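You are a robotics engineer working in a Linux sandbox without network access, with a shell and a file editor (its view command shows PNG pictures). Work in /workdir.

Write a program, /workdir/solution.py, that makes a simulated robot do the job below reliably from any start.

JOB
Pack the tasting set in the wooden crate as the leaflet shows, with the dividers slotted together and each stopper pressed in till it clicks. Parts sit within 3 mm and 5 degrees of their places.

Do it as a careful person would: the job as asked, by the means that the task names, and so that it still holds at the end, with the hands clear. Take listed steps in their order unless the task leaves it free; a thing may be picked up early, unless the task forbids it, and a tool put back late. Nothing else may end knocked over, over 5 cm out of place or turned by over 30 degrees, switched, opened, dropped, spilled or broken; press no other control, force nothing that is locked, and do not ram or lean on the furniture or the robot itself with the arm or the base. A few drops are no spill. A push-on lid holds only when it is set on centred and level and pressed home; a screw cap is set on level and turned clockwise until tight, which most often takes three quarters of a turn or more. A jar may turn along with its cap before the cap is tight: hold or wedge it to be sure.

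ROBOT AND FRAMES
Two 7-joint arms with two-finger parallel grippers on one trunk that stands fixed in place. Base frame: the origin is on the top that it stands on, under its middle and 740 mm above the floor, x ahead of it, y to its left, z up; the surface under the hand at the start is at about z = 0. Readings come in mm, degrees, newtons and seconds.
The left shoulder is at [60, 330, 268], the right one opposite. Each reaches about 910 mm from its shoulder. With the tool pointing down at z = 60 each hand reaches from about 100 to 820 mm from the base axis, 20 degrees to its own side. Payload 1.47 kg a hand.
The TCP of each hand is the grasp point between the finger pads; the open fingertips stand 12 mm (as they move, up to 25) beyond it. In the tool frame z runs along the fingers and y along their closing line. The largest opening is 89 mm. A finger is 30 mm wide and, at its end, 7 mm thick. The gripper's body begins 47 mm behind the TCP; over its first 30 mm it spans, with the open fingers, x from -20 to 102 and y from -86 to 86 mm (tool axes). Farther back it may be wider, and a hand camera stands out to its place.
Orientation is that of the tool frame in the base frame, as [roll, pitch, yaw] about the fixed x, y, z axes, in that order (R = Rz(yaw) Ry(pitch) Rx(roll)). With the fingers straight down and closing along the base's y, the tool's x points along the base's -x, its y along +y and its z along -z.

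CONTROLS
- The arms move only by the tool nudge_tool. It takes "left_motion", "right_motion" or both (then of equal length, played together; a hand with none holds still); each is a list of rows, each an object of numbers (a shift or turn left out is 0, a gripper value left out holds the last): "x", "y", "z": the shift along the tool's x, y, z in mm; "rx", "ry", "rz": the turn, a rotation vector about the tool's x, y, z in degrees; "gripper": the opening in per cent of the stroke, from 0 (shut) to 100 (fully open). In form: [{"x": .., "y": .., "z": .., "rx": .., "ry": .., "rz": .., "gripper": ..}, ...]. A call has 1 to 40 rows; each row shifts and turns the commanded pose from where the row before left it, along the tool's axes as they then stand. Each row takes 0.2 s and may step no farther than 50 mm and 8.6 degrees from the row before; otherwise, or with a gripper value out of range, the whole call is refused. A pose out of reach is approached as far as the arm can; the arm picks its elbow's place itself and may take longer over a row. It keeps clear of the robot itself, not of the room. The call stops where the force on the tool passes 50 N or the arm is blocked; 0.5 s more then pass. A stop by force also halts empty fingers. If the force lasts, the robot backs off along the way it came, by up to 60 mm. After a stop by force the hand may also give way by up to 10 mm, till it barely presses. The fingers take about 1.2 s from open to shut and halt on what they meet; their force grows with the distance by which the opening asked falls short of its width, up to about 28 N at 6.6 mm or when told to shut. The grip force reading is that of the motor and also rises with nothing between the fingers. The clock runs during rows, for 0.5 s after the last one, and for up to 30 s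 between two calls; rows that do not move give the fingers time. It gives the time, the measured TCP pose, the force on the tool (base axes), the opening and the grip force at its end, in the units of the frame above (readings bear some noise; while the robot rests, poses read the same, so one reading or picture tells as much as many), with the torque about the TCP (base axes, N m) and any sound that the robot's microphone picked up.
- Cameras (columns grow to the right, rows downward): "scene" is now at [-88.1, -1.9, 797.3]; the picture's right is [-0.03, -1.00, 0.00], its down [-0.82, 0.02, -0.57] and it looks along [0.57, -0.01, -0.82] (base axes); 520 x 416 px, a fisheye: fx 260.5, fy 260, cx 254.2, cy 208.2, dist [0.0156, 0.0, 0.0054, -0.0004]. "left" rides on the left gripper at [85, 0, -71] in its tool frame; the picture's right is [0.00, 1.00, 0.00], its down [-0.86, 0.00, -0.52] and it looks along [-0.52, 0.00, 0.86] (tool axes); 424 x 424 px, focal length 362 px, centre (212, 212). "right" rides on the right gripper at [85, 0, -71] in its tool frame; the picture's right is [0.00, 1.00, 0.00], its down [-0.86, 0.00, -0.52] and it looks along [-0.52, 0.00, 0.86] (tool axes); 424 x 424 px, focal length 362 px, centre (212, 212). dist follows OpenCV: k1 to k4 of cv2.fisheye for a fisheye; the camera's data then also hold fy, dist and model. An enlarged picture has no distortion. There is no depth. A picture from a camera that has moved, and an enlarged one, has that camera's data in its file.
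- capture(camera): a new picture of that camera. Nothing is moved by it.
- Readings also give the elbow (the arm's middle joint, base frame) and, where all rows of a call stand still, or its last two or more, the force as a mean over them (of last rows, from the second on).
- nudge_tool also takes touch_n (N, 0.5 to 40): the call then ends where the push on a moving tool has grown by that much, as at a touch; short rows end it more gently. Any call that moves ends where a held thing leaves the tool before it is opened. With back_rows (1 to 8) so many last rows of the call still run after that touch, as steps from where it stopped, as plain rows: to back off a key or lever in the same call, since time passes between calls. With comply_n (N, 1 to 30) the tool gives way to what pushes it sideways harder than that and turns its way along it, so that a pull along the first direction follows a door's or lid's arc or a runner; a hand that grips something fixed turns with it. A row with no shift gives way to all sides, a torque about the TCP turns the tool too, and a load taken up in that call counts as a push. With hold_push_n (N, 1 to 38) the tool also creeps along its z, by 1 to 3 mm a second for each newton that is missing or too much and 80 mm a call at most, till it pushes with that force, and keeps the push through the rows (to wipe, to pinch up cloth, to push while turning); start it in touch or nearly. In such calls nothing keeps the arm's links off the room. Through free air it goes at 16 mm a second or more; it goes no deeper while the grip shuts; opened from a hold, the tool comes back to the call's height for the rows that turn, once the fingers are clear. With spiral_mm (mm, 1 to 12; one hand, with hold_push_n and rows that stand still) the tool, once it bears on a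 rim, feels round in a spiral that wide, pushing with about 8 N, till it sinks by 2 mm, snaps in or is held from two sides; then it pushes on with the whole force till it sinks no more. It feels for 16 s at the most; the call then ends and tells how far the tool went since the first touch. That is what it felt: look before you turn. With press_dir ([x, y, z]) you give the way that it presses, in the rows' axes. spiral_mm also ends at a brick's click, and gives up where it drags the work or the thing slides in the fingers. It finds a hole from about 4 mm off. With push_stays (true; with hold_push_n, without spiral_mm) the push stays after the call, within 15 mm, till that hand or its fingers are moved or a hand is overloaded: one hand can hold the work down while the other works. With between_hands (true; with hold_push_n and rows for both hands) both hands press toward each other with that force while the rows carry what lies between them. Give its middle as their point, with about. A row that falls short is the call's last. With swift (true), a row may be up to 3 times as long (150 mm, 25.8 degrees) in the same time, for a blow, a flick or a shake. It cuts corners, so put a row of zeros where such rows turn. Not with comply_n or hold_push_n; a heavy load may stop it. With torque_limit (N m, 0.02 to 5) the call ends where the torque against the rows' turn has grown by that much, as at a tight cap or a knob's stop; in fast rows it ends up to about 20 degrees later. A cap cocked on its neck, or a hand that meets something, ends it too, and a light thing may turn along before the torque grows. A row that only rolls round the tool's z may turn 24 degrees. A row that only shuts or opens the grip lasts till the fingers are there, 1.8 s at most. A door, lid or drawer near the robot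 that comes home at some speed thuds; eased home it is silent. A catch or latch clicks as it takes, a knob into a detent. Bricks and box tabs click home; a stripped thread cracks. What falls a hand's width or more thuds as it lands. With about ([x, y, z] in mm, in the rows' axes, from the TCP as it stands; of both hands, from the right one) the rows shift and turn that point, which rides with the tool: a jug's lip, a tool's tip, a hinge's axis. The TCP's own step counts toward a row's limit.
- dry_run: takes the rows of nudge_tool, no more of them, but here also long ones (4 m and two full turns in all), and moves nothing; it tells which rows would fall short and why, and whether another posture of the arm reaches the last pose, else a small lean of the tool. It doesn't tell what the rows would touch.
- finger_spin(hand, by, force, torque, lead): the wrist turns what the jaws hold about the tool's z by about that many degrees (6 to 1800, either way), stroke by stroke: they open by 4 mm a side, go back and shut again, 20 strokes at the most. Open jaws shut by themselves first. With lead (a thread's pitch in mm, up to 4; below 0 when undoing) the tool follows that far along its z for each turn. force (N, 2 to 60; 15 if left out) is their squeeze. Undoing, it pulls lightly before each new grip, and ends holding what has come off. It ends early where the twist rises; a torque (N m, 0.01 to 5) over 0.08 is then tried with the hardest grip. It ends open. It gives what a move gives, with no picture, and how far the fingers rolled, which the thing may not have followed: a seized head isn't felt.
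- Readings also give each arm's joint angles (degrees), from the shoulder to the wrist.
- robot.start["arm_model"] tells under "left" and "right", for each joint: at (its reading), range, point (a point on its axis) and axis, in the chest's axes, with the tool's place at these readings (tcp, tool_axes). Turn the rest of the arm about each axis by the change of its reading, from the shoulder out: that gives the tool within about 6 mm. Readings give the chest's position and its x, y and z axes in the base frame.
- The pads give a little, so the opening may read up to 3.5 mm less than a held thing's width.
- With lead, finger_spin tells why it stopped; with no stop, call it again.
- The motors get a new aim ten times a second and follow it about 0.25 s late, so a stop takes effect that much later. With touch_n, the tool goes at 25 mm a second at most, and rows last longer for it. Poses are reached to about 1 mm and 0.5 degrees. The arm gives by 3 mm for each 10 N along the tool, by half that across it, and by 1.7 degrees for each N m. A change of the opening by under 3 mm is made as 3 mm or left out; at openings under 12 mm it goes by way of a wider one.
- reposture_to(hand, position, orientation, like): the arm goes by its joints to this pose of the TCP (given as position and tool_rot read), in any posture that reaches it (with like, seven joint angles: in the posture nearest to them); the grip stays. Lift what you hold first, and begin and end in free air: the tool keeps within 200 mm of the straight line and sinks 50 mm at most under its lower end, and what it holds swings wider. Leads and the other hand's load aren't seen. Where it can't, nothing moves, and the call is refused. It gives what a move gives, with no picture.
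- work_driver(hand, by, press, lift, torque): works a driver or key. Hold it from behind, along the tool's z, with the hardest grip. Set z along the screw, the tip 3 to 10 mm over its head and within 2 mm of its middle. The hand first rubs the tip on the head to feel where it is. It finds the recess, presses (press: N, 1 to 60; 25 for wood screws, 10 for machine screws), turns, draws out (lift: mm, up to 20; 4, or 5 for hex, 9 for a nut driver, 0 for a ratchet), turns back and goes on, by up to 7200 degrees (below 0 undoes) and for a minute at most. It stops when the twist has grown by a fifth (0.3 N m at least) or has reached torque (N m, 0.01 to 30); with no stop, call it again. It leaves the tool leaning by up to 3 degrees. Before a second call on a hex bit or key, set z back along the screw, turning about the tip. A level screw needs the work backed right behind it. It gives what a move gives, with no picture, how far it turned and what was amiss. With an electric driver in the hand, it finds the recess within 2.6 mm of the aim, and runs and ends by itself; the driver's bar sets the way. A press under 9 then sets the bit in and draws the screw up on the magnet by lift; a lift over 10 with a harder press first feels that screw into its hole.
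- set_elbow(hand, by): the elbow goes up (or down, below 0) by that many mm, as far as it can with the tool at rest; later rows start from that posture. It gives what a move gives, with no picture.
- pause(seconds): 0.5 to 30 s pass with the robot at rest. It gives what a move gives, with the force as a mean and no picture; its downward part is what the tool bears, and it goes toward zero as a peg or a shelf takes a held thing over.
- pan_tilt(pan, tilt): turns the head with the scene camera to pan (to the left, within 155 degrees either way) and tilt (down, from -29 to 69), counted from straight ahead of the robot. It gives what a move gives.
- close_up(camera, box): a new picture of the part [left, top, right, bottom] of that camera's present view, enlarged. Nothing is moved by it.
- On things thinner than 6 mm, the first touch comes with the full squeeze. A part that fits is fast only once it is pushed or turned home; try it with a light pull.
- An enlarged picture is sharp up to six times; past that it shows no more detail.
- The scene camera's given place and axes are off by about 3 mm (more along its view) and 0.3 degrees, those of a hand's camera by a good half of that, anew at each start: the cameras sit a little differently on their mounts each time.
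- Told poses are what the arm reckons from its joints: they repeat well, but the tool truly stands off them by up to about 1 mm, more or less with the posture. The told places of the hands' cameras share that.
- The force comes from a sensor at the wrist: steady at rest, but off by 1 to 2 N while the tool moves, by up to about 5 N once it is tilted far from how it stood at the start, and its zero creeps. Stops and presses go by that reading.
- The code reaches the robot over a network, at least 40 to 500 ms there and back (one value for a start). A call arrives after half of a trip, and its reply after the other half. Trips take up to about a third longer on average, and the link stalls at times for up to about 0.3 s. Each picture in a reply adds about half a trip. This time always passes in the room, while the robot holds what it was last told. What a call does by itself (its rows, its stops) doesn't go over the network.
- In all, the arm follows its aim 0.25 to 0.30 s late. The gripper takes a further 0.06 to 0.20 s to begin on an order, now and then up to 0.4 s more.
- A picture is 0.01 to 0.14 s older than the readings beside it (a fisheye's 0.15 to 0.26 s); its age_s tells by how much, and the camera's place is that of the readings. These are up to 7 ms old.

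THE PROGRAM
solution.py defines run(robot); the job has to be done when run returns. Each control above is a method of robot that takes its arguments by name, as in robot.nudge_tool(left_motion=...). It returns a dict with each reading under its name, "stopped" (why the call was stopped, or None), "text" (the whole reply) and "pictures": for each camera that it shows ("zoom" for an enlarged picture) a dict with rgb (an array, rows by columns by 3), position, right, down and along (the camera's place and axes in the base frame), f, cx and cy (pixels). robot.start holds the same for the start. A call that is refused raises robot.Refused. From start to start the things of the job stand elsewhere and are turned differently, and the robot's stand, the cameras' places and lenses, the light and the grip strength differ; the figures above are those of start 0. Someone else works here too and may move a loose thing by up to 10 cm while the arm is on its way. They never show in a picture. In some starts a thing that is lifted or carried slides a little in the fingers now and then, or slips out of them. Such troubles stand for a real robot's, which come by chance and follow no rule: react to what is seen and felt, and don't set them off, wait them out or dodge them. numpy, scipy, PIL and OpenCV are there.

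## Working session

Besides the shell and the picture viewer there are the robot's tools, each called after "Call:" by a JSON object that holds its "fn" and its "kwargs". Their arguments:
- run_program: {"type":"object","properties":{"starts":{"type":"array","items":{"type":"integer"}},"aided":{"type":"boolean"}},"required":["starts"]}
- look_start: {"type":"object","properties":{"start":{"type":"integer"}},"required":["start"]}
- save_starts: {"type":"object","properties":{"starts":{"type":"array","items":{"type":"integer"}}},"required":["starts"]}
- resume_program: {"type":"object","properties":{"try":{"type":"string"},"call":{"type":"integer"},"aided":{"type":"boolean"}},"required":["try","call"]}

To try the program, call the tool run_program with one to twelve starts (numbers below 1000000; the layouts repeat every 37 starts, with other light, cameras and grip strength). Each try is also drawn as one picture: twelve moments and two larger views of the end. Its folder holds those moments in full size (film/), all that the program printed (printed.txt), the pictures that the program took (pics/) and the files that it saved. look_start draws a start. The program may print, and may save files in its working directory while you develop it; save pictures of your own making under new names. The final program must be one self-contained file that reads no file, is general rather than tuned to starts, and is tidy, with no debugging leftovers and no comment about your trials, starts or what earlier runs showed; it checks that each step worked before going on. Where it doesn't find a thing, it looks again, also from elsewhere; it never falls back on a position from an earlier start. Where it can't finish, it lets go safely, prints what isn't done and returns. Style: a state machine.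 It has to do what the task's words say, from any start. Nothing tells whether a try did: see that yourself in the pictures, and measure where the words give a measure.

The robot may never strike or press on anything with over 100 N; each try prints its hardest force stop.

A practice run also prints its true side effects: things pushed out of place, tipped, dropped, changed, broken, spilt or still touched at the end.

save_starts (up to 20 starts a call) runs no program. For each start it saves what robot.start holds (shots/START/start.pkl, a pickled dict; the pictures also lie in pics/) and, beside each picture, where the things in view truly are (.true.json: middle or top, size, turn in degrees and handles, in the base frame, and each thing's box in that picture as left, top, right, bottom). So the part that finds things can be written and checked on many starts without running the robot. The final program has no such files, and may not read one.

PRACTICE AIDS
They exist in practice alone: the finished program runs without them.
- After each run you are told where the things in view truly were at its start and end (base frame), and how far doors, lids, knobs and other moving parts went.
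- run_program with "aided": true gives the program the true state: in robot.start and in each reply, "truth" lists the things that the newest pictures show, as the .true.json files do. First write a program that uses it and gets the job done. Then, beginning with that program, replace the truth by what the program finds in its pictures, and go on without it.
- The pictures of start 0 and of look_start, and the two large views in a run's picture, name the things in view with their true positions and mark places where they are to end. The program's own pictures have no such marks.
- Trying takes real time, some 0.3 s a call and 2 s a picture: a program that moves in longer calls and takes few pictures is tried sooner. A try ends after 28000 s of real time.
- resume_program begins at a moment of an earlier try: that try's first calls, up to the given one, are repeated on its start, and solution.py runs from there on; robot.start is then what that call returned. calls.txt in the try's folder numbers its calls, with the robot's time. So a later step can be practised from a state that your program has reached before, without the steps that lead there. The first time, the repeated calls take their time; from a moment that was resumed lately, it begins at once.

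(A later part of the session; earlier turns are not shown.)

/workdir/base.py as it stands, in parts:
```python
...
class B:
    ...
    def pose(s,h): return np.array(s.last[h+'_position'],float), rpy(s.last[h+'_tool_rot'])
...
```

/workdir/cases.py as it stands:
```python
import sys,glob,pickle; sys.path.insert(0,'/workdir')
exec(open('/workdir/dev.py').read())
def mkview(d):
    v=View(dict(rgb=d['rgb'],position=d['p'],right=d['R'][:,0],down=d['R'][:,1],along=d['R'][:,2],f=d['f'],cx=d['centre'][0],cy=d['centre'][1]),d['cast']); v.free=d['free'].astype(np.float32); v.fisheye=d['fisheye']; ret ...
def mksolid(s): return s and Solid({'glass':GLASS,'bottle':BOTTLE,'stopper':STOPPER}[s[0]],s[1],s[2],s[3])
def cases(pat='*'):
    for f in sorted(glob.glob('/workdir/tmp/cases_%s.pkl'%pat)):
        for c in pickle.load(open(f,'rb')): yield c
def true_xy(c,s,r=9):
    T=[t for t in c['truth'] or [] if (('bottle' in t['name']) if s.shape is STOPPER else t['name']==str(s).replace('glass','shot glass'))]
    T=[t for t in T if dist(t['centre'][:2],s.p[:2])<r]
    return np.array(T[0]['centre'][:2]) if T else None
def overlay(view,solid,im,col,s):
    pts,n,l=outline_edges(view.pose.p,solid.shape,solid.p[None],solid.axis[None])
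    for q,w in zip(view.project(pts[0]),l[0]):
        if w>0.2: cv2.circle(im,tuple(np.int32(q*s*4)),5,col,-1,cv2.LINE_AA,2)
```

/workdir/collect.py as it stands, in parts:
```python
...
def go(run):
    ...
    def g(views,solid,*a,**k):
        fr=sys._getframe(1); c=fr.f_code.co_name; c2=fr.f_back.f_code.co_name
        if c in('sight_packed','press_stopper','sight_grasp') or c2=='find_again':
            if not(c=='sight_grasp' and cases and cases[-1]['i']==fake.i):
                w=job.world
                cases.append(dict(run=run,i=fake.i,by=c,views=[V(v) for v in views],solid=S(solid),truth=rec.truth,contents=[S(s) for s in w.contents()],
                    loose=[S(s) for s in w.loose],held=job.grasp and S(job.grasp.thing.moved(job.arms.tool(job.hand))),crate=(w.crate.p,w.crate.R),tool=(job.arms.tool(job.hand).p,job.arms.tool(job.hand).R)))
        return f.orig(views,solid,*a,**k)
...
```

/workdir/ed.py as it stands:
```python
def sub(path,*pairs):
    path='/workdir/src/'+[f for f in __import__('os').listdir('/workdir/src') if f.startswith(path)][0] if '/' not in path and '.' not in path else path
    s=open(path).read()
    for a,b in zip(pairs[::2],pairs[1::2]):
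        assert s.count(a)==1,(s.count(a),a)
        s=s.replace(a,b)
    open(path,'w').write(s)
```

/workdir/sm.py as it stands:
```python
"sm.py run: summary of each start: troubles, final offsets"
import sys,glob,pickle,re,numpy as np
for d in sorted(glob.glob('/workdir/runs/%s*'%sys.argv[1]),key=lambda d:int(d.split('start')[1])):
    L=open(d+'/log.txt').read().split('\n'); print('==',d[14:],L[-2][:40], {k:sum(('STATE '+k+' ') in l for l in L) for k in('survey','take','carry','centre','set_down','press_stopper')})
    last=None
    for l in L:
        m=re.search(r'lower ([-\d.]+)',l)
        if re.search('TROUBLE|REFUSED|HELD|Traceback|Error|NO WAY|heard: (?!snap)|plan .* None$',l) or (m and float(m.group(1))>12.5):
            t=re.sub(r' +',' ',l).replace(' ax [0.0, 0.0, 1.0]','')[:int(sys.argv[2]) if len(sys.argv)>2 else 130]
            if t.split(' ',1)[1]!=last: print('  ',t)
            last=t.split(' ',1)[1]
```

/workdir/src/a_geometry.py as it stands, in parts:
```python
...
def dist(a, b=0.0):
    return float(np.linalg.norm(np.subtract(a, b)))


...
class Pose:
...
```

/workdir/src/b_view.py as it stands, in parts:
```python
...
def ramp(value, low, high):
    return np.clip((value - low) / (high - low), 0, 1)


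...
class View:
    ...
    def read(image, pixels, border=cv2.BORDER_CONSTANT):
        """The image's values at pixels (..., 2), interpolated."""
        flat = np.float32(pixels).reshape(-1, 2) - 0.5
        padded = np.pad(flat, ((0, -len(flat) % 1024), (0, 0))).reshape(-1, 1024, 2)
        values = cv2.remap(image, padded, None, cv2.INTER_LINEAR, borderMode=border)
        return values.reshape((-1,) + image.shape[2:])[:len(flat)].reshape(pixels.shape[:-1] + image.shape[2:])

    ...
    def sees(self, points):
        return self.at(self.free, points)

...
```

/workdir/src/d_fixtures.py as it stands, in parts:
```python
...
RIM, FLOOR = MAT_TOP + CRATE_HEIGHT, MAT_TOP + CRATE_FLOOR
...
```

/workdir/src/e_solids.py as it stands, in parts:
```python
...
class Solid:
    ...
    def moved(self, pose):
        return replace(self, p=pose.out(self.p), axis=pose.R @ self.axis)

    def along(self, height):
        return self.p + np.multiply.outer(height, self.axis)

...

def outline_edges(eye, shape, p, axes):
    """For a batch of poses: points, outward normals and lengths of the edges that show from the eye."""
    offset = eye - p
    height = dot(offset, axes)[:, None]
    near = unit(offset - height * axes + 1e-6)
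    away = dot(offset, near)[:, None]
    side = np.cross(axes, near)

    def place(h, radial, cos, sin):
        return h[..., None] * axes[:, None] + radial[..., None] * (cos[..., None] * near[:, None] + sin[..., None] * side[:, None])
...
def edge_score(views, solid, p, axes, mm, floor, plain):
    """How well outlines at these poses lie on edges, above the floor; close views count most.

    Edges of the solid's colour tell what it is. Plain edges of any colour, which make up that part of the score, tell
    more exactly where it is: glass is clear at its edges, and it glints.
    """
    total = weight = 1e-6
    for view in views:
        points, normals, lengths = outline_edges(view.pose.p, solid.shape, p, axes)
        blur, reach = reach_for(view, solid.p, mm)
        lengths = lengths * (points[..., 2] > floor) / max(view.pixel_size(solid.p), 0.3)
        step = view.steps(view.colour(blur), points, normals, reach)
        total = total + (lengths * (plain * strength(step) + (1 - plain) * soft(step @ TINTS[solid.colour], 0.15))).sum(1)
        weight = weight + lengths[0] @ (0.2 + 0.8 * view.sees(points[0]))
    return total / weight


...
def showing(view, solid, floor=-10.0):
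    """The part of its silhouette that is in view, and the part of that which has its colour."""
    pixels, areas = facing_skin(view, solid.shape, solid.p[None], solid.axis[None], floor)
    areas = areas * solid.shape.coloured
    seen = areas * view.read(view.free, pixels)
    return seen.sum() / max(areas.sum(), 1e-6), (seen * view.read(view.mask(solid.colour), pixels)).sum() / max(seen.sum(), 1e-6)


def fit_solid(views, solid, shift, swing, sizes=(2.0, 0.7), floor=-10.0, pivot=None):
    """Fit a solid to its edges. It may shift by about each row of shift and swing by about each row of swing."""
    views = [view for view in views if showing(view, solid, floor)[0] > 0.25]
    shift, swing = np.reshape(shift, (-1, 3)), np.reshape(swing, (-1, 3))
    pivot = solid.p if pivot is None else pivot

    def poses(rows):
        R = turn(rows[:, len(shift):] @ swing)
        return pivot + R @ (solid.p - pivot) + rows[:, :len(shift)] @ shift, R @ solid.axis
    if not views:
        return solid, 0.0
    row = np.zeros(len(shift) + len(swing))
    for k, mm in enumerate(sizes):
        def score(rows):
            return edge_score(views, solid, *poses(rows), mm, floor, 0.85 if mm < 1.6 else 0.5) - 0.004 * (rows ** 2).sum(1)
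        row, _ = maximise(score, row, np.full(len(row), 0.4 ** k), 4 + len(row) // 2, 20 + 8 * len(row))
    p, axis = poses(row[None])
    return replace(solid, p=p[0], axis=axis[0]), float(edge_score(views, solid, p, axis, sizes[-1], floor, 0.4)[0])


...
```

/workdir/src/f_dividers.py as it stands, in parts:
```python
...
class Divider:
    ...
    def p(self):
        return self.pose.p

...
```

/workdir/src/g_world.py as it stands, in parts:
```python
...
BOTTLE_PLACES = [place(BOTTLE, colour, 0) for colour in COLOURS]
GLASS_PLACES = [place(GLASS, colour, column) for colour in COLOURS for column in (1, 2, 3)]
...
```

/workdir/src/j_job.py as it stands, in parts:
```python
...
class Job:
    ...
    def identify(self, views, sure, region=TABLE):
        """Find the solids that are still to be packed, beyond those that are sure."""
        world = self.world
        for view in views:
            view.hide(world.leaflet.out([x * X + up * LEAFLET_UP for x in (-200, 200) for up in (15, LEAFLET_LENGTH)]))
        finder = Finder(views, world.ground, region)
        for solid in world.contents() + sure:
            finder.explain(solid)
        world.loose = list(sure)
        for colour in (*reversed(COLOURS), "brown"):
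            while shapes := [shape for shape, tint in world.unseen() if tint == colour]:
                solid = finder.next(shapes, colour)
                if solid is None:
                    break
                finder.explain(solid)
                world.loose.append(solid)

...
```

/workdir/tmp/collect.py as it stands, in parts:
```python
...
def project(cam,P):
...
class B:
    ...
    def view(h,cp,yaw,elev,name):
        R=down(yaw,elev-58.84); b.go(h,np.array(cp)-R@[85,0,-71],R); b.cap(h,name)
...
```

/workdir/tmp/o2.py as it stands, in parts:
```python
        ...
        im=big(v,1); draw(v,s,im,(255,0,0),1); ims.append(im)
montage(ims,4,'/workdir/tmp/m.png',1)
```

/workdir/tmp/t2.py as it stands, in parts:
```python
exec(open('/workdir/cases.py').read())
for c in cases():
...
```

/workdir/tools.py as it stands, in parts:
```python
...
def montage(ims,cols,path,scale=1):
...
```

Call:
{"fn": "run_program", "kwargs": {"starts": [0,1,3,4,5,6], "aided": true}}

```text
start 0: the program ran to its end; ended at 1358 s after 967 calls; force stops 0; side effects: none; picture: runs/024_start0/film.png
truly, at the start (base frame, mm): wooden crate middle [315.0, 130.0, 35.0], turned -90.0 degrees; long divider middle [355.0, 398.0, 32.0], turned -90.0 degrees; long divider middle [395.0, 398.0, 32.0], turned -90.0 degrees; short divider middle [235.0, 390.0, 32.0], turned -90.0 degrees; short divider middle [275.0, 390.0, 32.0], turned -90.0 degrees; short divider middle [315.0, 390.0, 32.0], turned -90.0 degrees; blue bottle middle [309.0, -264.0, 57.0], turned 121.0 degrees; blue shot glass middle [180.0, -100.0, 39.0], turned -58.0 degrees; blue shot glass middle [272.0, -108.0, 39.0], turned -18.0 degrees; blue shot glass middle [363.0, -172.0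, 39.0], turned -92.0 degrees; green bottle middle [383.0, -264.0, 57.0], turned -152.0 degrees; green shot glass middle [77.0, -59.0, 30.0], turned 83.0 degrees; green shot glass middle [314.0, -35.0, 39.0], turned 107.0 degrees; green shot glass middle [394.0, -106.0, 39.0], turned 90.0 degrees; orange bottle middle [232.0, -249.0, 57.0], turned -92.0 degrees; orange shot glass middle [394.0, -42.0, 39.0], turned 90.0 degrees
truly, at the end (base frame, mm): wooden crate middle [316.0, 131.0, 35.0], turned -90.0 degrees; long divider middle [288.0, 132.0, 38.0], turned -90.0 degrees; long divider middle [345.0, 132.0, 38.0], turned -90.0 degrees; short divider middle [317.0, 188.0, 38.0], turned -180.0 degrees; short divider middle [316.0, 131.0, 38.0], turned 180.0 degrees; short divider middle [317.0, 75.0, 38.0], turned 180.0 degrees; blue bottle middle [375.0, 217.0, 63.0], turned 121.0 degrees; blue shot glass middle [372.0, 103.0, 45.0], turned 168.0 degrees; blue shot glass middle [373.0, 159.0, 45.0], turned -22.0 degrees; blue shot glass middle [373.0, 47.0, 45.0], turned -47.0 degrees; green bottle middle [317.0, 218.0, 63.0], turned -151.0 degrees; green shot glass middle [317.0, 46.0, 45.0], turned 84.0 degrees; green shot glass middle [316.0, 160.0, 45.0], turned 167.0 degrees; green shot glass middle [317.0, 102.0, 45.0], turned 135.0 degrees; orange bottle middle [259.0, 218.0, 63.0], turned -92.0 degrees; orange shot glass middle [259.0, 160.0, 45.0], turned 75.0 degrees
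The tasting set is packed.
calls 967 clock 1358.2 cpu 55

start 1: the program ran to its end; ended at 2587 s after 1614 calls; force stops 0; side effects: none; picture: runs/024_start1/film.png
truly, at the start (base frame, mm): wooden crate middle [365.0, 30.0, 35.0], turned -90.0 degrees; long divider middle [405.0, 298.0, 32.0], turned -90.0 degrees; long divider middle [445.0, 298.0, 32.0], turned -90.0 degrees; short divider middle [285.0, 290.0, 32.0], turned -90.0 degrees; short divider middle [325.0, 290.0, 32.0], turned -90.0 degrees; short divider middle [365.0, 290.0, 32.0], turned -90.0 degrees; blue bottle middle [383.0, -352.0, 57.0], turned 43.0 degrees; blue shot glass middle [149.0, -160.0, 30.0], turned -1.0 degrees; blue shot glass middle [559.0, -239.0, 20.0], turned -92.0 degrees; blue shot glass middle [444.0, -270.0, 39.0], turned 90.0 degrees; green bottle middle [472.0, -354.0, 57.0], turned -92.0 degrees; green shot glass middle [207.0, -241.0, 39.0], turned -169.0 degrees; green shot glass middle [357.0, -142.0, 39.0], turned 90.0 degrees; green shot glass middle [444.0, -206.0, 39.0], turned 90.0 degrees; orange bottle middle [274.0, -311.0, 57.0], turned -42.0 degrees; orange shot glass middle [444.0, -142.0, 39.0], turned 90.0 degrees
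truly, at the end (base frame, mm): wooden crate middle [366.0, 31.0, 35.0], turned -90.0 degrees; long divider middle [337.0, 30.0, 38.0], turned -90.0 degrees; long divider middle [394.0, 32.0, 38.0], turned -90.0 degrees; short divider middle [365.0, 88.0, 38.0], turned 2.0 degrees; short divider middle [365.0, 31.0, 38.0], turned -179.0 degrees; short divider middle [366.0, -26.0, 38.0], turned -177.0 degrees; blue bottle middle [424.0, 116.0, 63.0], turned 39.0 degrees; blue shot glass middle [424.0, 60.0, 45.0], turned 103.0 degrees; blue shot glass middle [559.0, -239.0, 20.0], turned -92.0 degrees; blue shot glass middle [423.0, 2.0, 45.0], turned 87.0 degrees; green bottle middle [366.0, 118.0, 63.0], turned -93.0 degrees; green shot glass middle [367.0, -55.0, 45.0], turned -95.0 degrees; green shot glass middle [366.0, 60.0, 45.0], turned 90.0 degrees; green shot glass middle [366.0, 3.0, 45.0], turned 76.0 degrees; orange bottle middle [310.0, 118.0, 63.0], turned -42.0 degrees; orange shot glass middle [310.0, 60.0, 45.0], turned 94.0 degrees
Trouble in state take: stopped in row 5 (left hand): the held thing left the tool; the commanded pose is now the measured one
Trouble in state take: stopped in row 5 (left hand): the held thing left the tool; the commanded pose is now the measured one
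Trouble in state seat_solid: the orange glass doesn't stand in its cell
Trouble in state seat_solid: the orange glass doesn't go in
Trouble in state seat_solid: the orange glass doesn't go in
Trouble in state seat_solid: the orange glass doesn't go in
Trouble in state seat_solid: the orange glass doesn't go in
Trouble in state seat_solid: the orange glass doesn't go in
Trouble in state seat_solid: the orange glass doesn't go in
Not done: orange glass not packed, orange glass not packed, blue glass not packed
calls 1614 clock 2586.7 cpu 92

start 3: the program ran to its end; ended at 2568 s after 1918 calls; force stops 0; side effects: none; picture: runs/024_start3/film.png
truly, at the start (base frame, mm): wooden crate middle [365.0, 30.0, 35.0], turned -90.0 degrees; long divider middle [405.0, 298.0, 32.0], turned -90.0 degrees; long divider middle [445.0, 298.0, 32.0], turned -90.0 degrees; short divider middle [285.0, 290.0, 32.0], turned -90.0 degrees; short divider middle [325.0, 290.0, 32.0], turned -90.0 degrees; short divider middle [365.0, 290.0, 32.0], turned -90.0 degrees; blue bottle middle [357.0, -334.0, 57.0], turned 90.0 degrees; blue shot glass middle [136.0, -164.0, 30.0], turned -175.0 degrees; blue shot glass middle [357.0, -206.0, 39.0], turned 90.0 degrees; blue shot glass middle [418.0, -340.0, 39.0], turned -174.0 degrees; green bottle middle [496.0, -338.0, 57.0], turned 46.0 degrees; green shot glass middle [164.0, -211.0, 20.0], turned 96.0 degrees; green shot glass middle [357.0, -142.0, 39.0], turned 90.0 degrees; green shot glass middle [562.0, -257.0, 20.0], turned -72.0 degrees; orange bottle middle [290.0, -359.0, 57.0], turned 109.0 degrees; orange shot glass middle [445.0, -166.0, 39.0], turned -112.0 degrees
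truly, at the end (base frame, mm): wooden crate middle [366.0, 31.0, 35.0], turned -90.0 degrees; long divider middle [338.0, 32.0, 38.0], turned -90.0 degrees; long divider middle [395.0, 30.0, 38.0], turned -90.0 degrees; short divider middle [366.0, 88.0, 38.0], turned -3.0 degrees; short divider middle [367.0, 31.0, 38.0], turned 177.0 degrees; short divider middle [366.0, -26.0, 38.0], turned 177.0 degrees; blue bottle middle [424.0, 116.0, 63.0], turned 95.0 degrees; blue shot glass middle [424.0, 2.0, 45.0], turned -176.0 degrees; blue shot glass middle [423.0, 59.0, 45.0], turned 57.0 degrees; blue shot glass middle [424.0, -55.0, 45.0], turned -145.0 degrees; green bottle middle [366.0, 116.0, 63.0], turned 47.0 degrees; green shot glass middle [366.0, 1.0, 45.0], turned 64.0 degrees; green shot glass middle [367.0, 59.0, 45.0], turned 90.0 degrees; green shot glass middle [367.0, -54.0, 45.0], turned 74.0 degrees; orange bottle middle [309.0, 117.0, 63.0], turned 107.0 degrees; orange shot glass middle [308.0, 63.0, 45.0], turned -95.0 degrees
Trouble in state seat_solid: the orange glass doesn't stand in its cell
Trouble in state seat_solid: the orange glass doesn't go in
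Trouble in state seat_solid: the orange glass doesn't go in
Trouble in state seat_solid: the orange glass doesn't go in
Trouble in state seat_solid: the orange glass doesn't go in
Trouble in state seat_solid: the orange glass doesn't go in
Trouble in state seat_solid: the orange glass doesn't go in
Trouble in state review: the orange glass doesn't stand in its cell
Trouble in state seat_solid: the orange glass doesn't go in
Not done: orange glass not packed, orange glass not packed, orange glass not packed
calls 1918 clock 2568.0 cpu 130

start 4: the program ran to its end; ended at 2155 s after 1377 calls; force stops 0; side effects: none; picture: runs/024_start4/film.png
truly, at the start (base frame, mm): wooden crate middle [365.0, -20.0, 35.0], turned -90.0 degrees; long divider middle [405.0, 248.0, 32.0], turned -90.0 degrees; long divider middle [445.0, 248.0, 32.0], turned -90.0 degrees; short divider middle [285.0, 240.0, 32.0], turned -90.0 degrees; short divider middle [325.0, 240.0, 32.0], turned -90.0 degrees; short divider middle [365.0, 240.0, 32.0], turned -90.0 degrees; blue bottle middle [368.0, -408.0, 57.0], turned -53.0 degrees; blue shot glass middle [208.0, -333.0, 39.0], turned -87.0 degrees; blue shot glass middle [357.0, -256.0, 39.0], turned 90.0 degrees; blue shot glass middle [444.0, -320.0, 39.0], turned 90.0 degrees; green bottle middle [484.0, -378.0, 57.0], turned 175.0 degrees; green shot glass middle [259.0, -215.0, 39.0], turned -72.0 degrees; green shot glass middle [333.0, -186.0, 39.0], turned 112.0 degrees; green shot glass middle [444.0, -256.0, 39.0], turned 90.0 degrees; orange shot glass middle [444.0, -192.0, 39.0], turned 90.0 degrees; orange shot glass middle [155.0, -221.0, 30.0], turned 46.0 degrees
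truly, at the end (base frame, mm): wooden crate middle [366.0, -20.0, 35.0], turned -90.0 degrees; long divider middle [338.0, -20.0, 38.0], turned -90.0 degrees; long divider middle [395.0, -20.0, 38.0], turned -90.0 degrees; short divider middle [366.0, 37.0, 38.0], turned 0.0 degrees; short divider middle [366.0, -20.0, 38.0], turned 180.0 degrees; short divider middle [366.0, -77.0, 38.0], turned -180.0 degrees; blue bottle middle [423.0, 67.0, 63.0], turned -53.0 degrees; blue shot glass middle [424.0, -106.0, 45.0], turned -87.0 degrees; blue shot glass middle [423.0, 8.0, 45.0], turned -164.0 degrees; blue shot glass middle [423.0, -49.0, 45.0], turned -165.0 degrees; green bottle middle [366.0, 66.0, 63.0], turned 176.0 degrees; green shot glass middle [367.0, -48.0, 45.0], turned -72.0 degrees; green shot glass middle [366.0, 8.0, 45.0], turned 157.0 degrees; green shot glass middle [366.0, -106.0, 45.0], turned 89.0 degrees; orange shot glass middle [306.0, 10.0, 45.0], turned 165.0 degrees; orange shot glass middle [273.0, -235.0, 39.0], turned 137.0 degrees
Trouble in state seat_solid: the orange glass doesn't stand in its cell
Trouble in state take: the orange glass is no longer there
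Trouble in state take: the orange glass is no longer there
Trouble in state seat_solid: the orange glass doesn't go in
Trouble in state seat_solid: the orange glass doesn't go in
Not done: orange bottle not packed, orange glass not packed, orange glass not packed, orange glass not packed, stopper of the orange bottle not clicked in
calls 1377 clock 2155.3 cpu 150

start 5: the program ran to its end; ended at 2266 s after 1449 calls; force stops 0; side effects: none; picture: runs/024_start5/film.png
truly, at the start (base frame, mm): wooden crate middle [365.0, 130.0, 35.0], turned -90.0 degrees; long divider middle [405.0, 398.0, 32.0], turned -90.0 degrees; long divider middle [445.0, 398.0, 32.0], turned -90.0 degrees; short divider middle [285.0, 390.0, 32.0], turned -90.0 degrees; short divider middle [325.0, 390.0, 32.0], turned -90.0 degrees; short divider middle [365.0, 390.0, 32.0], turned -90.0 degrees; blue bottle middle [357.0, -234.0, 57.0], turned 90.0 degrees; blue shot glass middle [270.0, -42.0, 39.0], turned 90.0 degrees; blue shot glass middle [357.0, -106.0, 39.0], turned 90.0 degrees; blue shot glass middle [444.0, -170.0, 39.0], turned 90.0 degrees; green bottle middle [570.0, -252.0, 22.0], turned 87.0 degrees; green shot glass middle [110.0, -215.0, 30.0], turned -9.0 degrees; green shot glass middle [357.0, -42.0, 39.0], turned 90.0 degrees; green shot glass middle [444.0, -106.0, 39.0], turned 90.0 degrees; orange bottle middle [294.0, -187.0, 57.0], turned -67.0 degrees; orange shot glass middle [444.0, -42.0, 39.0], turned 90.0 degrees
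truly, at the end (base frame, mm): wooden crate middle [365.0, 131.0, 35.0], turned -90.0 degrees; long divider middle [336.0, 130.0, 38.0], turned -90.0 degrees; long divider middle [393.0, 130.0, 38.0], turned -90.0 degrees; short divider middle [365.0, 187.0, 38.0], turned -180.0 degrees; short divider middle [365.0, 130.0, 38.0], turned 180.0 degrees; short divider middle [365.0, 73.0, 38.0], turned -180.0 degrees; blue bottle middle [423.0, 217.0, 63.0], turned 90.0 degrees; blue shot glass middle [422.0, 160.0, 45.0], turned 90.0 degrees; blue shot glass middle [422.0, 102.0, 45.0], turned 135.0 degrees; blue shot glass middle [423.0, 45.0, 45.0], turned 90.0 degrees; green bottle middle [365.0, 216.0, 63.0], turned 56.0 degrees; green shot glass middle [365.0, 46.0, 45.0], turned 20.0 degrees; green shot glass middle [365.0, 159.0, 45.0], turned 130.0 degrees; green shot glass middle [365.0, 102.0, 45.0], turned 135.0 degrees; orange bottle middle [308.0, 218.0, 63.0], turned -67.0 degrees; orange shot glass middle [308.0, 159.0, 45.0], turned 60.0 degrees
Trouble in state carry: the crate can't be seen
Trouble in state carry: the orange bottle doesn't stand in its cell
Trouble in state take: the fingers met something on their way to the green glass
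Trouble in state review: the orange glass doesn't stand in its cell
Not done: orange glass not packed
calls 1449 clock 2265.5 cpu 94

start 6: the program ran to its end; ended at 2170 s after 1374 calls; force stops 0; side effects: none; picture: runs/024_start6/film.png
truly, at the start (base frame, mm): wooden crate middle [315.0, 130.0, 35.0], turned -90.0 degrees; long divider middle [355.0, 398.0, 32.0], turned -90.0 degrees; long divider middle [395.0, 398.0, 32.0], turned -90.0 degrees; short divider middle [235.0, 390.0, 32.0], turned -90.0 degrees; short divider middle [275.0, 390.0, 32.0], turned -90.0 degrees; short divider middle [315.0, 390.0, 32.0], turned -90.0 degrees; blue bottle middle [307.0, -234.0, 57.0], turned 90.0 degrees; blue shot glass middle [85.0, -54.0, 30.0], turned -177.0 degrees; blue shot glass middle [307.0, -106.0, 39.0], turned 90.0 degrees; blue shot glass middle [504.0, -194.0, 19.0], turned 98.0 degrees; green bottle middle [378.0, -204.0, 57.0], turned -76.0 degrees; green shot glass middle [89.0, -205.0, 30.0], turned -88.0 degrees; green shot glass middle [307.0, -42.0, 39.0], turned 90.0 degrees; green shot glass middle [394.0, -106.0, 39.0], turned 90.0 degrees; orange bottle middle [229.0, -332.0, 22.0], turned 170.0 degrees; orange shot glass middle [394.0, -42.0, 39.0], turned 90.0 degrees
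truly, at the end (base frame, mm): wooden crate middle [316.0, 130.0, 35.0], turned -90.0 degrees; long divider middle [288.0, 130.0, 38.0], turned -90.0 degrees; long divider middle [345.0, 130.0, 38.0], turned -90.0 degrees; short divider middle [317.0, 188.0, 38.0], turned -180.0 degrees; short divider middle [316.0, 131.0, 38.0], turned -180.0 degrees; short divider middle [316.0, 74.0, 38.0], turned -180.0 degrees; blue bottle middle [373.0, 216.0, 63.0], turned 90.0 degrees; blue shot glass middle [85.0, -54.0, 30.0], turned -177.0 degrees; blue shot glass middle [373.0, 159.0, 45.0], turned 90.0 degrees; blue shot glass middle [504.0, -194.0, 19.0], turned 98.0 degrees; green bottle middle [317.0, 216.0, 63.0], turned -81.0 degrees; green shot glass middle [89.0, -205.0, 30.0], turned -88.0 degrees; green shot glass middle [315.0, 158.0, 45.0], turned 90.0 degrees; green shot glass middle [316.0, 102.0, 45.0], turned 105.0 degrees; orange bottle middle [260.0, 217.0, 63.0], turned 71.0 degrees; orange shot glass middle [258.0, 159.0, 45.0], turned 136.0 degrees
Trouble in state seat_solid: the orange glass doesn't stand in its cell
Trouble in state seat_solid: the orange glass doesn't go in
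Trouble in state take: the blue glass is no longer there
Trouble in state take: the blue glass is no longer there
Trouble in state take: the blue glass is no longer there
Trouble in state take: the blue glass is no longer there
Trouble in state take: the blue glass is no longer there
Trouble in state take: the blue glass is no longer there
Trouble in state take: the blue glass is no longer there
Not done: orange glass not packed, orange glass not packed, orange glass not packed, green glass not packed, blue glass not packed, blue glass not packed
calls 1374 clock 2169.8 cpu 99
```

```bash
cd /workdir; python3 sm.py 024 125 | awk '/^==/{n=0} n++<14'; grep -h "offset orange glass" runs/024*/log.txt | sed 's/  */ /g' | cut -c1-100 | head -30
```

```text
== 024_start0 967/1358   REPOSTURE right {'survey': 1, 'take': 23, 'carry': 21, 'centre': 2, 'set_down': 1, 'press_stopper': 3}
   217/371 lower 42.1 xy [-0.7 0.3] F [-0.5, -0.1, 0.7]
   263/436 lower 41.8 xy [-0.2 0.1] F [-2.7, 0.0, 1.4]
   315/514 lower 41.6 xy [-0.6 -0.1] F [-1.0, -0.1, 0.7]
   872/1217 NO WAY [ 23. -164.1 141.2]
   877/1225 NO WAY [ 16. -160. 139.]
== 024_start1 1614/2587   REPOSTURE right {'survey': 4, 'take': 29, 'carry': 56, 'centre': 1, 'set_down': 6, 'press_stopper': 3}
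   122/259 TROUBLE take stopped in row 5 (left hand): the held thing left the tool; the commanded pose is now the measured one
   459/896 lower 41.2 xy [ 0.3 -0.5] F [0.8, 0.3, -0.2]
   879/1543 TROUBLE seat_solid the orange glass doesn't stand in its cell
   1018/1799 lower 60.0 xy [0.6 0. ] F [-0.2, 0.7, 0.6]
   1028/1811 lower 60.1 xy [-0.4 -0.2] F [-0.3, 0.7, 0.7]
   1038/1824 lower 59.8 xy [0.5 0.4] F [-0.6, 0.4, 0.2]
   1049/1837 lower 60.3 xy [-0.7 -0. ] F [-0.5, 0.6, 0.3]
   1058/1848 lower 60.0 xy [ 0.8 -0. ] F [-0.1, 0.5, 0.3]
   1069/1861 lower 59.8 xy [0.5 0.4] F [-0.3, 1.3, 0.3]
   1071/1864 TROUBLE seat_solid the orange glass doesn't go in
   1118/1940 NO WAY [ 207.4 -240.7 150.2]
   1142/1980 HELD green glass [ 380.3 -295.3 86.6] ax [-0.0, 0.0, 1.0] changed 24.0 err [0.3 0.7 0.6] tilt 6 gap 41.6
   1147/1984 HELD green glass [ 380.5 -295.6 110.5] ax [-0.0, 0.0, 1.0] changed 24.0 err [0.5 0.4 0.5] tilt 6 gap 41.6
== 024_start3 1918/2568   REPOSTURE right {'survey': 4, 'take': 34, 'carry': 66, 'centre': 1, 'set_down': 11, 'press_stopper': 3}
   175/290 HELD long divider [394.6 28.4 132.9] yaw 90.0 changed 0.4 err [ 0.6 -2.6 -0.6] tilt 0 gap 2.9
   223/388 HELD short divider [365.8 86.2 133. ] yaw -0.1 changed 0.1 err [2.8 0.2 0.5] tilt 0 gap 2.9
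   278/475 lower 41.8 xy [-0.2 0.4] F [-0.4, 0.1, -0.5]
   323/539 lower 41.7 xy [-0.7 -0.6] F [-2.2, 0.0, -0.2]
   734/1092 TROUBLE seat_solid the orange glass doesn't stand in its cell
   859/1272 lower 60.2 xy [0.1 0.3] F [-0.4, -0.7, -0.1]
   869/1279 lower 60.2 xy [ 0.1 -0.2] F [-0.3, -0.3, 0.1]
   879/1287 lower 60.1 xy [0.2 0.2] F [-0.4, -0.8, 0.7]
   889/1295 lower 60.2 xy [0.6 0.4] F [-0.6, -0.8, 0.6]
   898/1301 lower 59.5 xy [0.3 0.2] F [-0.6, -0.6, 0.2]
   909/1310 lower 60.7 xy [1.3 1. ] F [-0.3, -0.8, 0.4]
   911/1312 TROUBLE seat_solid the orange glass doesn't go in
   944/1351 lower 60.2 xy [-0.7 -0.3] F [-0.1, -1.0, 0.5]
== 024_start4 1377/2155   REPOSTURE right {'survey': 6, 'take': 30, 'carry': 29, 'centre': 0, 'set_down': 3, 'press_stopper': 2}
   407/694 NO WAY [ 149.5 -447.4 101.9]
   407/694 NO WAY [ 154.9 -444.7 103.6]
   407/694 NO WAY [ 179.9 -432.1 103.9]
   407/694 NO WAY [ 160.3 -442. 102. ]
   582/947 TROUBLE seat_solid the orange glass doesn't stand in its cell
   656/1072 NO WAY [ 259.4 -213.8 150.2]
   762/1230 TROUBLE take the orange glass is no longer there
   926/1503 NO WAY [ 275. -235. 150.2]
   949/1540 lower 59.9 xy [ 0.7 -0.4] F [-0.2, 0.0, 0.2]
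   960/1550 lower 59.6 xy [ 0.3 -0.3] F [-0.7, -0.4, -0.2]
   969/1558 lower 60.0 xy [ 0.5 -0.3] F [-0.1, 0.0, 0.2]
   979/1567 lower 59.5 xy [ 0.3 -0.3] F [-0.2, 0.3, 0.2]
   988/1575 HELD orange glass [310. 9.5 116.7] ax [-0.0, 0.0, 1.0] changed 0.7 err [ 2. -1.5 -0.3] tilt 3 gap 43.6
== 024_start5 1449/2266   REPOSTURE right {'survey': 5, 'take': 27, 'carry': 27, 'centre': 0, 'set_down': 6, 'press_stopper': 3}
   574/919 HELD stopper [308.7 216.6 198.3] ax [0.0, -0.0, 1.0] changed 8.3 gap 23.6
   575/919 TROUBLE carry the crate can't be seen
   626/1006 TROUBLE carry the orange bottle doesn't stand in its cell
   649/1046 TROUBLE take the fingers met something on their way to the green glass
   1192/1823 TROUBLE review the orange glass doesn't stand in its cell
== 024_start6 1374/2170   REPOSTURE right {'survey': 8, 'take': 25, 'carry': 23, 'centre': 0, 'set_down': 3, 'press_stopper': 3}
   194/372 lower 42.2 xy [ 0.6 -0.3] F [0.0, 0.8, 0.3]
   723/1157 TROUBLE seat_solid the orange glass doesn't stand in its cell
   815/1302 lower 60.2 xy [ 0.2 -0. ] F [0.4, 0.7, 0.8]
   824/1310 lower 60.3 xy [0.3 0.2] F [0.5, 0.7, 0.8]
   833/1318 lower 60.5 xy [-0.1 0.2] F [0.5, 0.8, 1.1]
   842/1326 lower 60.2 xy [0.2 0.2] F [0.6, 0.9, 1.1]
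   853/1336 lower 60.3 xy [-0.2 0.1] F [0.9, 0.9, 1.1]
   862/1344 lower 60.7 xy [1. 0.4] F [0.6, 0.4, 0.9]
   864/1346 TROUBLE seat_solid the orange glass doesn't go in
   942/1446 TROUBLE take the blue glass is no longer there
684/981 offset orange glass [0.1 0.1] q0.53 err [ 0.6 0.5 -0. ] tilt 0
804/1126 offset orange glass [-0. 0.1] q0.50 err [ -0.1 -57.1 0. ] tilt 0
941/1316 offset orange glass [0.5 0.5] q0.45 err [ 0.3 -114.7 0. ] tilt 0
959/1338 offset orange glass [-1.3 0.2] q0.39 err [ 1.1 1.1 -0. ] tilt 0
959/1338 offset orange glass [-1.1 -0.3] q0.38 err [ 0.3 -56.1 -0. ] tilt 0
959/1338 offset orange glass [0.7 1.2] q0.51 err [ 1.3 -114.9 -0. ] tilt 0
814/1430 offset orange glass [-0.4 0.8] q0.41 err [ 1.1 -0.7 0. ] tilt 0
704/1058 offset orange glass [ 0.2 -0.4] q0.52 err [ 0. -0.2 0. ] tilt 0
1653/2195 offset orange glass [-1.2 0.6] q0.44 err [ 1.6 2.7 -0. ] tilt 0
853/1335 offset orange glass [0.1 0.2] q0.48 err [ 0.1 0.1 -0. ] tilt 0
1006/1526 offset orange glass [-0.6 0.1] q0.36 err [ -0.1 -56.6 -0. ] tilt 0
1177/1800 offset orange glass [0.2 0.3] q0.58 err [ 0.1 -114.3 -0. ] tilt 0
1274/1959 offset orange glass [0.1 0.4] q0.36 err [ 0.4 -57.4 -0. ] tilt 0
1274/1959 offset orange glass [ 0.9 -0. ] q0.50 err [ 0.2 -115.3 -0. ] tilt 0
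1360/2104 offset orange glass [-0.1 0.3] q0.37 err [ 0.3 -57. -0. ] tilt 0
1360/2104 offset orange glass [0.8 0.1] q0.50 err [ 0.3 -114.9 -0. ] tilt 0
1442/2245 offset orange glass [0. 0.3] q0.38 err [ 0.4 -57.3 -0. ] tilt 0
1442/2245 offset orange glass [ 0.8 -0.1] q0.50 err [ 0.2 -115. -0. ] tilt 0
```

```bash
cd /workdir; (python3 collect.py 024_start0 024_start3 024_start5 > tmp/c1.txt 2>&1 &  python3 collect.py 024_start1 024_start4 024_start6 > tmp/c2.txt 2>&1; wait); grep -h "^024\|stopped \|Error" tmp/c1.txt tmp/c2.txt | grep -v Trouble | cut -c1-200
cat > tmp/t3.py <<'EOF'
exec(open('/workdir/cases.py').read())
ims=[]
for c in cases('024*'):
    s=mksolid(c['solid'])
    if c['by']!='sight_packed' or str(s)!='orange glass' or len(c['views'])>1: continue
    V=[mkview(v) for v in c['views']]; v=V[0]
    r,q=fit_solid(V,s,3*np.eye(3)[:2],[],(3.0,1.5,0.7),RIM)
    u=v.project(s.along(20)).astype(int); k=3
    im=cv2.resize(v.rgb,None,fx=k,fy=k,interpolation=cv2.INTER_CUBIC)
    pad=cv2.copyMakeBorder(im,300,300,300,300,0); crop=pad[u[1]*k+90:u[1]*k+510,u[0]*k+90:u[0]*k+510].copy()
    cv2.putText(crop,'%s %d q%.2f d%.1f'%(c['run'][-1],c['i'],q,dist(r.p,s.p)),(5,20),0,.7,(255,255,255),2); ims.append(crop)
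montage(ims[:12],4,'/workdir/tmp/m.png',1.0); print(len(ims))
EOF
python3 tmp/t3.py
```

```text
024_start0 967 967 85
024_start3 1918 1918 150
024_start5 1449 1449 126
024_start1 1614 1614 112
024_start4 1377 1377 93
024_start6 1374 1374 67
12
```

View /workdir/tmp/m.png

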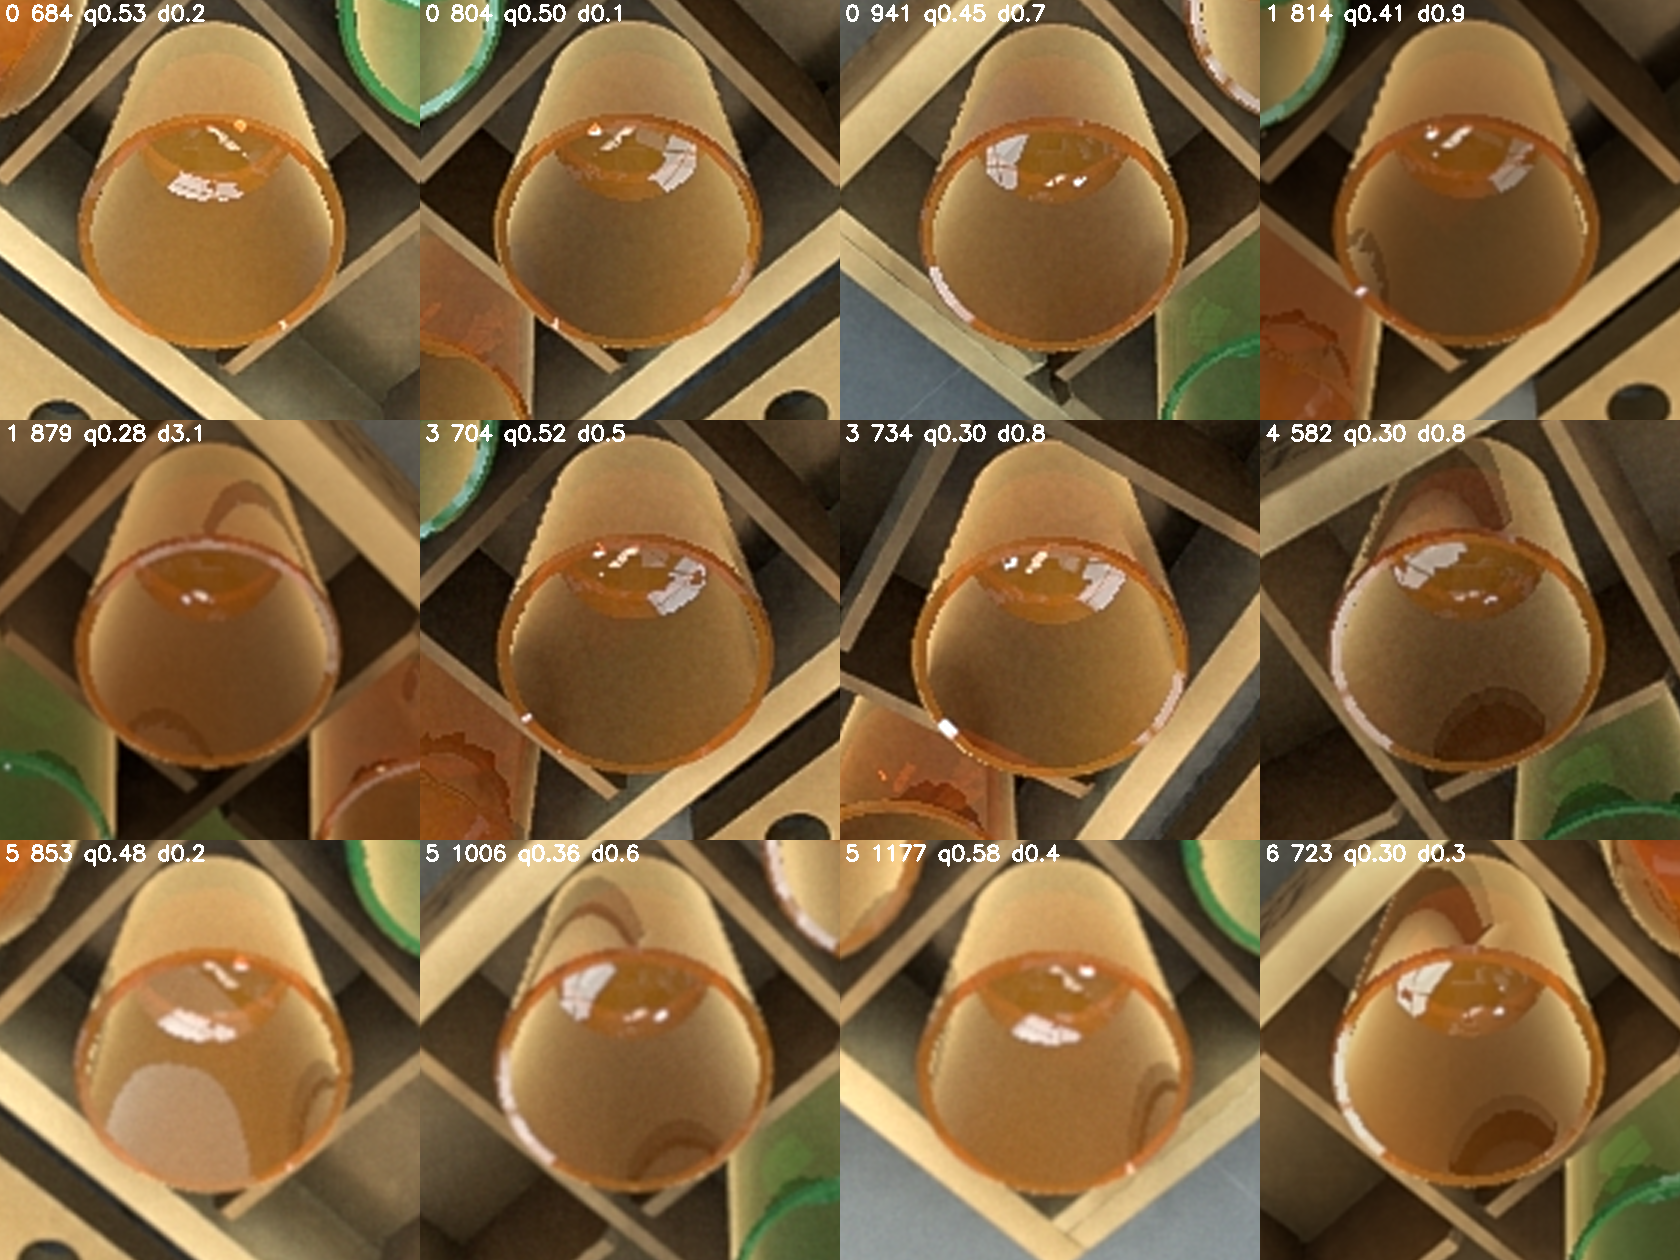

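```bash
cd /workdir; cat > tmp/e4.py <<'EOF'
import sys; sys.path.insert(0,'/workdir')
from ed import sub
sub('e','''            steep = ramp(height / np.hypot(away, height), 0.75, 0.95)
            parts.append((point, outward, weight * r * 0.26 * front[0] * front[1] * steep))
''','''            opening = weight * r * 0.26 * ramp(height / np.hypot(away, height), 0.35, 0.7)
            parts.append((point, outward, opening * front[0] * front[1]))
            parts.append((place(np.array(h), np.array(r - RIM_WIDTH), cos, sin), -outward, RING * opening + 0 * cos))
''','''CORK_LENGTH = 13.0
''','''CORK_LENGTH, RIM_WIDTH = 13.0, 1.9
RING=0.6
''')
EOF
python3 tmp/e4.py; cat > tmp/t4.py <<'EOF'
exec(open('/workdir/cases.py').read())
for a in sys.argv[1:]: exec(a)
R={}
for n,c in enumerate(cases('024*')):
    s=mksolid(c['solid'])
    if c['by']!='sight_packed': continue
    V=[mkview(v) for v in c['views']]; crate=Pose(*c['crate']); cont=[mksolid(x) for x in c['contents']]
    tests=[(str(s)+(' multi' if len(V)>1 else ''),s)]
    if len(V)==1 and n%2==0 and not c['held']:
        free=[p.moved(crate) for p in GLASS_PLACES+BOTTLE_PLACES]
        free=[p for p in free if all(dist(p.p[:2],x.p[:2])>20 for x in cont) and not any(dist(t['centre'][:2],p.p[:2])<20 and t['centre'][2]>40 for t in c['truth']) and dist(p.p[:2],s.p[:2])<90 and V[0].sees(p.along(30)[None])[0]>.5]
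        tests+=[('EMPTY '+p.shape.name,p) for p in free[:2]]
    for k,s in tests:
        r,q=fit_solid(V,s,3*np.eye(3)[:2],[],(3.0,1.5,0.7),RIM); t=true_xy(c,s)
        if q==0: continue
        q2=edge_score([v for v in V if showing(v,s,RIM)[0]>.25],r,r.p[None],r.axis[None],.7,RIM,.85)[0]
        R.setdefault(k,[]).append((np.nan if t is None else dist(r.p[:2],t),q,q2))
for k in sorted(R):
    a=np.array(R[k]); print('  %-22s n%2d err mean %.2f max %.2f q %.2f %.2f %.2f  plain %.2f %.2f %.2f'%(k,len(a),np.nanmean(a[:,0]),np.nanmax(a[:,0]),*np.percentile(a[:,1],[0,50,100]),*np.percentile(a[:,2],[0,50,100])))
EOF
python3 -W ignore tmp/t4.py > tmp/a.txt & python3 tmp/sol.py | cut -c1-200 | sed 's/ST .*//' > tmp/b.txt; wait; cat tmp/a.txt tmp/b.txt
```

```text
  EMPTY bottle           n 1 err mean nan max nan q 0.23 0.23 0.23  plain 0.43 0.43 0.43
  EMPTY glass            n90 err mean nan max nan q 0.10 0.14 0.40  plain 0.19 0.29 0.58
  blue bottle            n14 err mean 0.74 max 2.15 q 0.74 0.76 0.79  plain 0.78 0.80 0.82
  blue glass             n15 err mean 0.68 max 1.37 q 0.57 0.60 0.66  plain 0.69 0.71 0.73
  blue glass multi       n24 err mean 0.64 max 1.66 q 0.42 0.47 0.52  plain 0.60 0.65 0.66
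  green bottle           n12 err mean 0.96 max 1.80 q 0.71 0.75 0.77  plain 0.77 0.79 0.81
  green glass            n19 err mean 0.80 max 1.51 q 0.46 0.59 0.66  plain 0.63 0.69 0.73
  green glass multi      n26 err mean 0.70 max 1.38 q 0.38 0.42 0.51  plain 0.57 0.63 0.67
  orange bottle          n14 err mean 2.03 max 14.09 q 0.32 0.59 0.73  plain 0.46 0.71 0.80
  orange glass           n12 err mean 0.60 max 1.05 q 0.28 0.43 0.50  plain 0.54 0.61 0.64
  orange glass multi     n12 err mean 1.42 max 2.83 q 0.23 0.29 0.38  plain 0.50 0.55 0.59
  stopper                n36 err mean 0.86 max 1.74 q 0.36 0.57 0.69  plain 0.51 0.66 0.72
  stopper multi          n27 err mean 0.73 max 1.32 q 0.42 0.53 0.61  plain 0.55 0.61 0.65
37 10s green glass [77.0, -59.0, 30.0] e=[-6.6  2.8 -0.6] tilt 0/166 q0.40 
40 10s green glass [164.0, -211.0, 20.0] e=[ 0.7 -0.2 -1.7] tilt 86/82 q0.59 
42 11s green bottle [570.0, -253.0, 22.0] e=[-213.5  211.4   34.5] tilt 90/12 q0.36 | green glass [357.0, -42.0, 39.0] e=[ 87.3 -63.    0. ] tilt 0/0 q0.37 
44 10s blue bottle [411.0, -350.0, 24.0] e=[-56.1 243.7  33.8] tilt 88/10 q0.35 | blue glass [357.0, -106.0, 39.0] e=[ 87.5 -64.9   0. ] tilt 0/0 q0.36 | green bottle [494.0, -254.0, 57.0] e=[-138.3  
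47 10s blue bottle [327.0, -394.0, 27.0] e=[-0.2 -2.5 -1.9] tilt 84/85 q0.64 | blue glass [518.0, -299.0, 20.0] e=[-1.3 -1.4 -0. ] tilt 86/65 q0.46 | green bottle [394.0, -284.0, 57.0] e=[-86.3 190.8 
48 9s  
55 9s  
56 9s green glass [173.0, -214.0, 20.0] e=[-2.2  2.  -2.5] tilt 86/78 q0.54 
57 11s  
58 10s  
63 9s blue glass [182.0, -194.0, 34.0] e=[-1.2  0.5 -1.8] tilt 16/11 q0.46 
65 9s blue glass [445.0, -320.0, 19.0] e=[-1.   0.1  0.1] tilt 87/97 q0.55 
q pct [0.31, 0.32, 0.33, 0.34, 0.39] err [1.44, 2.25, 2.87] 105
```

```bash
cd /workdir; cat > tmp/e5.py <<'EOF'
import sys; sys.path.insert(0,'/workdir')
from ed import sub
sub('e','''            opening = weight * r * 0.26 * ramp(height / np.hypot(away, height), 0.35, 0.7)
            parts.append((point, outward, opening * front[0] * front[1]))
            parts.append((place(np.array(h), np.array(r - RIM_WIDTH), cos, sin), -outward, RING * opening + 0 * cos))
''','''            steep = weight * r * 0.26 * ramp(height / np.hypot(away, height), *((0.35, 0.7) if whole_rim else (0.75, 0.95)))
            parts.append((point, outward, steep * front[0] * front[1]))
            if whole_rim:
                parts.append((place(np.array(h), np.array(r - RIM_WIDTH), cos, sin), -outward, 0.6 * steep * np.ones_like(cos)))
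''','RING=0.6\n','','def outline_edges(eye, shape, p, axes):','def outline_edges(eye, shape, p, axes, whole_rim=False):',
'outline_edges(view.pose.p, solid.shape, p, axes)','outline_edges(view.pose.p, solid.shape, p, axes, floor > 0)',
'''    return replace(solid, p=p[0], axis=axis[0]), float(edge_score(views, solid, p, axis, sizes[-1], floor, 0.4)[0])
''','''    plain, clutter = (0.85, 0.12) if floor > 0 else (0.4, 0.0)      # against the crate's wood, colour tells little
    return replace(solid, p=p[0], axis=axis[0]), float(edge_score(views, solid, p, axis, sizes[-1], floor, plain)[0]) - clutter
''')
EOF
python3 tmp/e5.py; F='  *div \|drift\| mat \|find_crate\|crate survey\| shift \|fit sight_grasp\| gap [0-9.]*$\|REPOSTURE'; sed -n '/^398\//,/^410\//p' runs/024_start4/log.txt | cut -c1-170 | sed 's/  */ /g' | head -20; grep -n "" runs/024_start5/log.txt | sed -n '/:565\//,/:660\//p' | grep -v "$F" | cut -d: -f2- | sed 's/  */ /g' | cut -c1-170 | head -40; grep -B8 -m1 "blue glass is no longer" runs/024_start6/log.txt | sed 's/  */ /g' | cut -c1-200;  grep -B8 -m1 "glass is no longer" runs/024_start4/log.txt | sed 's/  */ /g' | cut -c1-200
```

```text
926/1424 STATE seat_solid cpu 56
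930/1432 lower 0.1 xy [0.1 0.5] F [0.3, 0.5, 0.8]
935/1437 offset green glass [-0.8 0.3] q0.71 err [0.4 0.3 0. ] tilt 0
935/1437 STATE choose cpu 57
935/1437 plan blue glass [ 85.3 -55.2 30. ] ax [0.0, 0.0, 1.0] right b0 w44 c0/11/9 lean 0/0 way [0. 0. 1.] to blue glass [373.1 101.6 46. ] ax [0.0, 0.0, 1.0]
935/1437 STATE take cpu 57
940/1446 drift right [-23. -3. 24. -0. 18. 2. -14.] [ 85. -33. -0. 162. -0. 51. -20.]
942/1446 fit track blue glass [ 85.3 -55.2 30. ] ax [0.0, 0.0, 1.0] moved [0. 0. 0.] 0deg q0.00 err [ 0.3 -1.2 0. ] tilt 0
942/1446 TROUBLE take the blue glass is no longer there
744/1202 crate sight_crate [366.4 -20.1] -90.3 q0.64 [array([365., -20.])]
744/1202 STATE seat_solid cpu 93
749/1211 lower 0.1 xy [-0. -0.3] F [0.1, -0.2, 0.3]
755/1216 offset green glass [0.3 0.2] q0.71 err [ 0.2 0.3 -0. ] tilt 0
755/1216 STATE choose cpu 93
755/1216 plan orange glass [ 156.3 -220. 30. ] ax [0.0, 0.0, 1.0] right b-30 w44 c1/9/7 lean 30/30 way [0. 0. 1.] to orange glass [ 530. -520. 31.] ax [0.0, 0.0, 1.0]
755/1216 STATE take cpu 97
762/1230 fit track orange glass [ 157. -217.2 30. ] ax [0.0, 0.0, 1.0] moved [0.7 2.8 0. ] 0deg q0.23 err [-151. -225.2 -15. ] tilt 0
762/1230 TROUBLE take the orange glass is no longer there
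```

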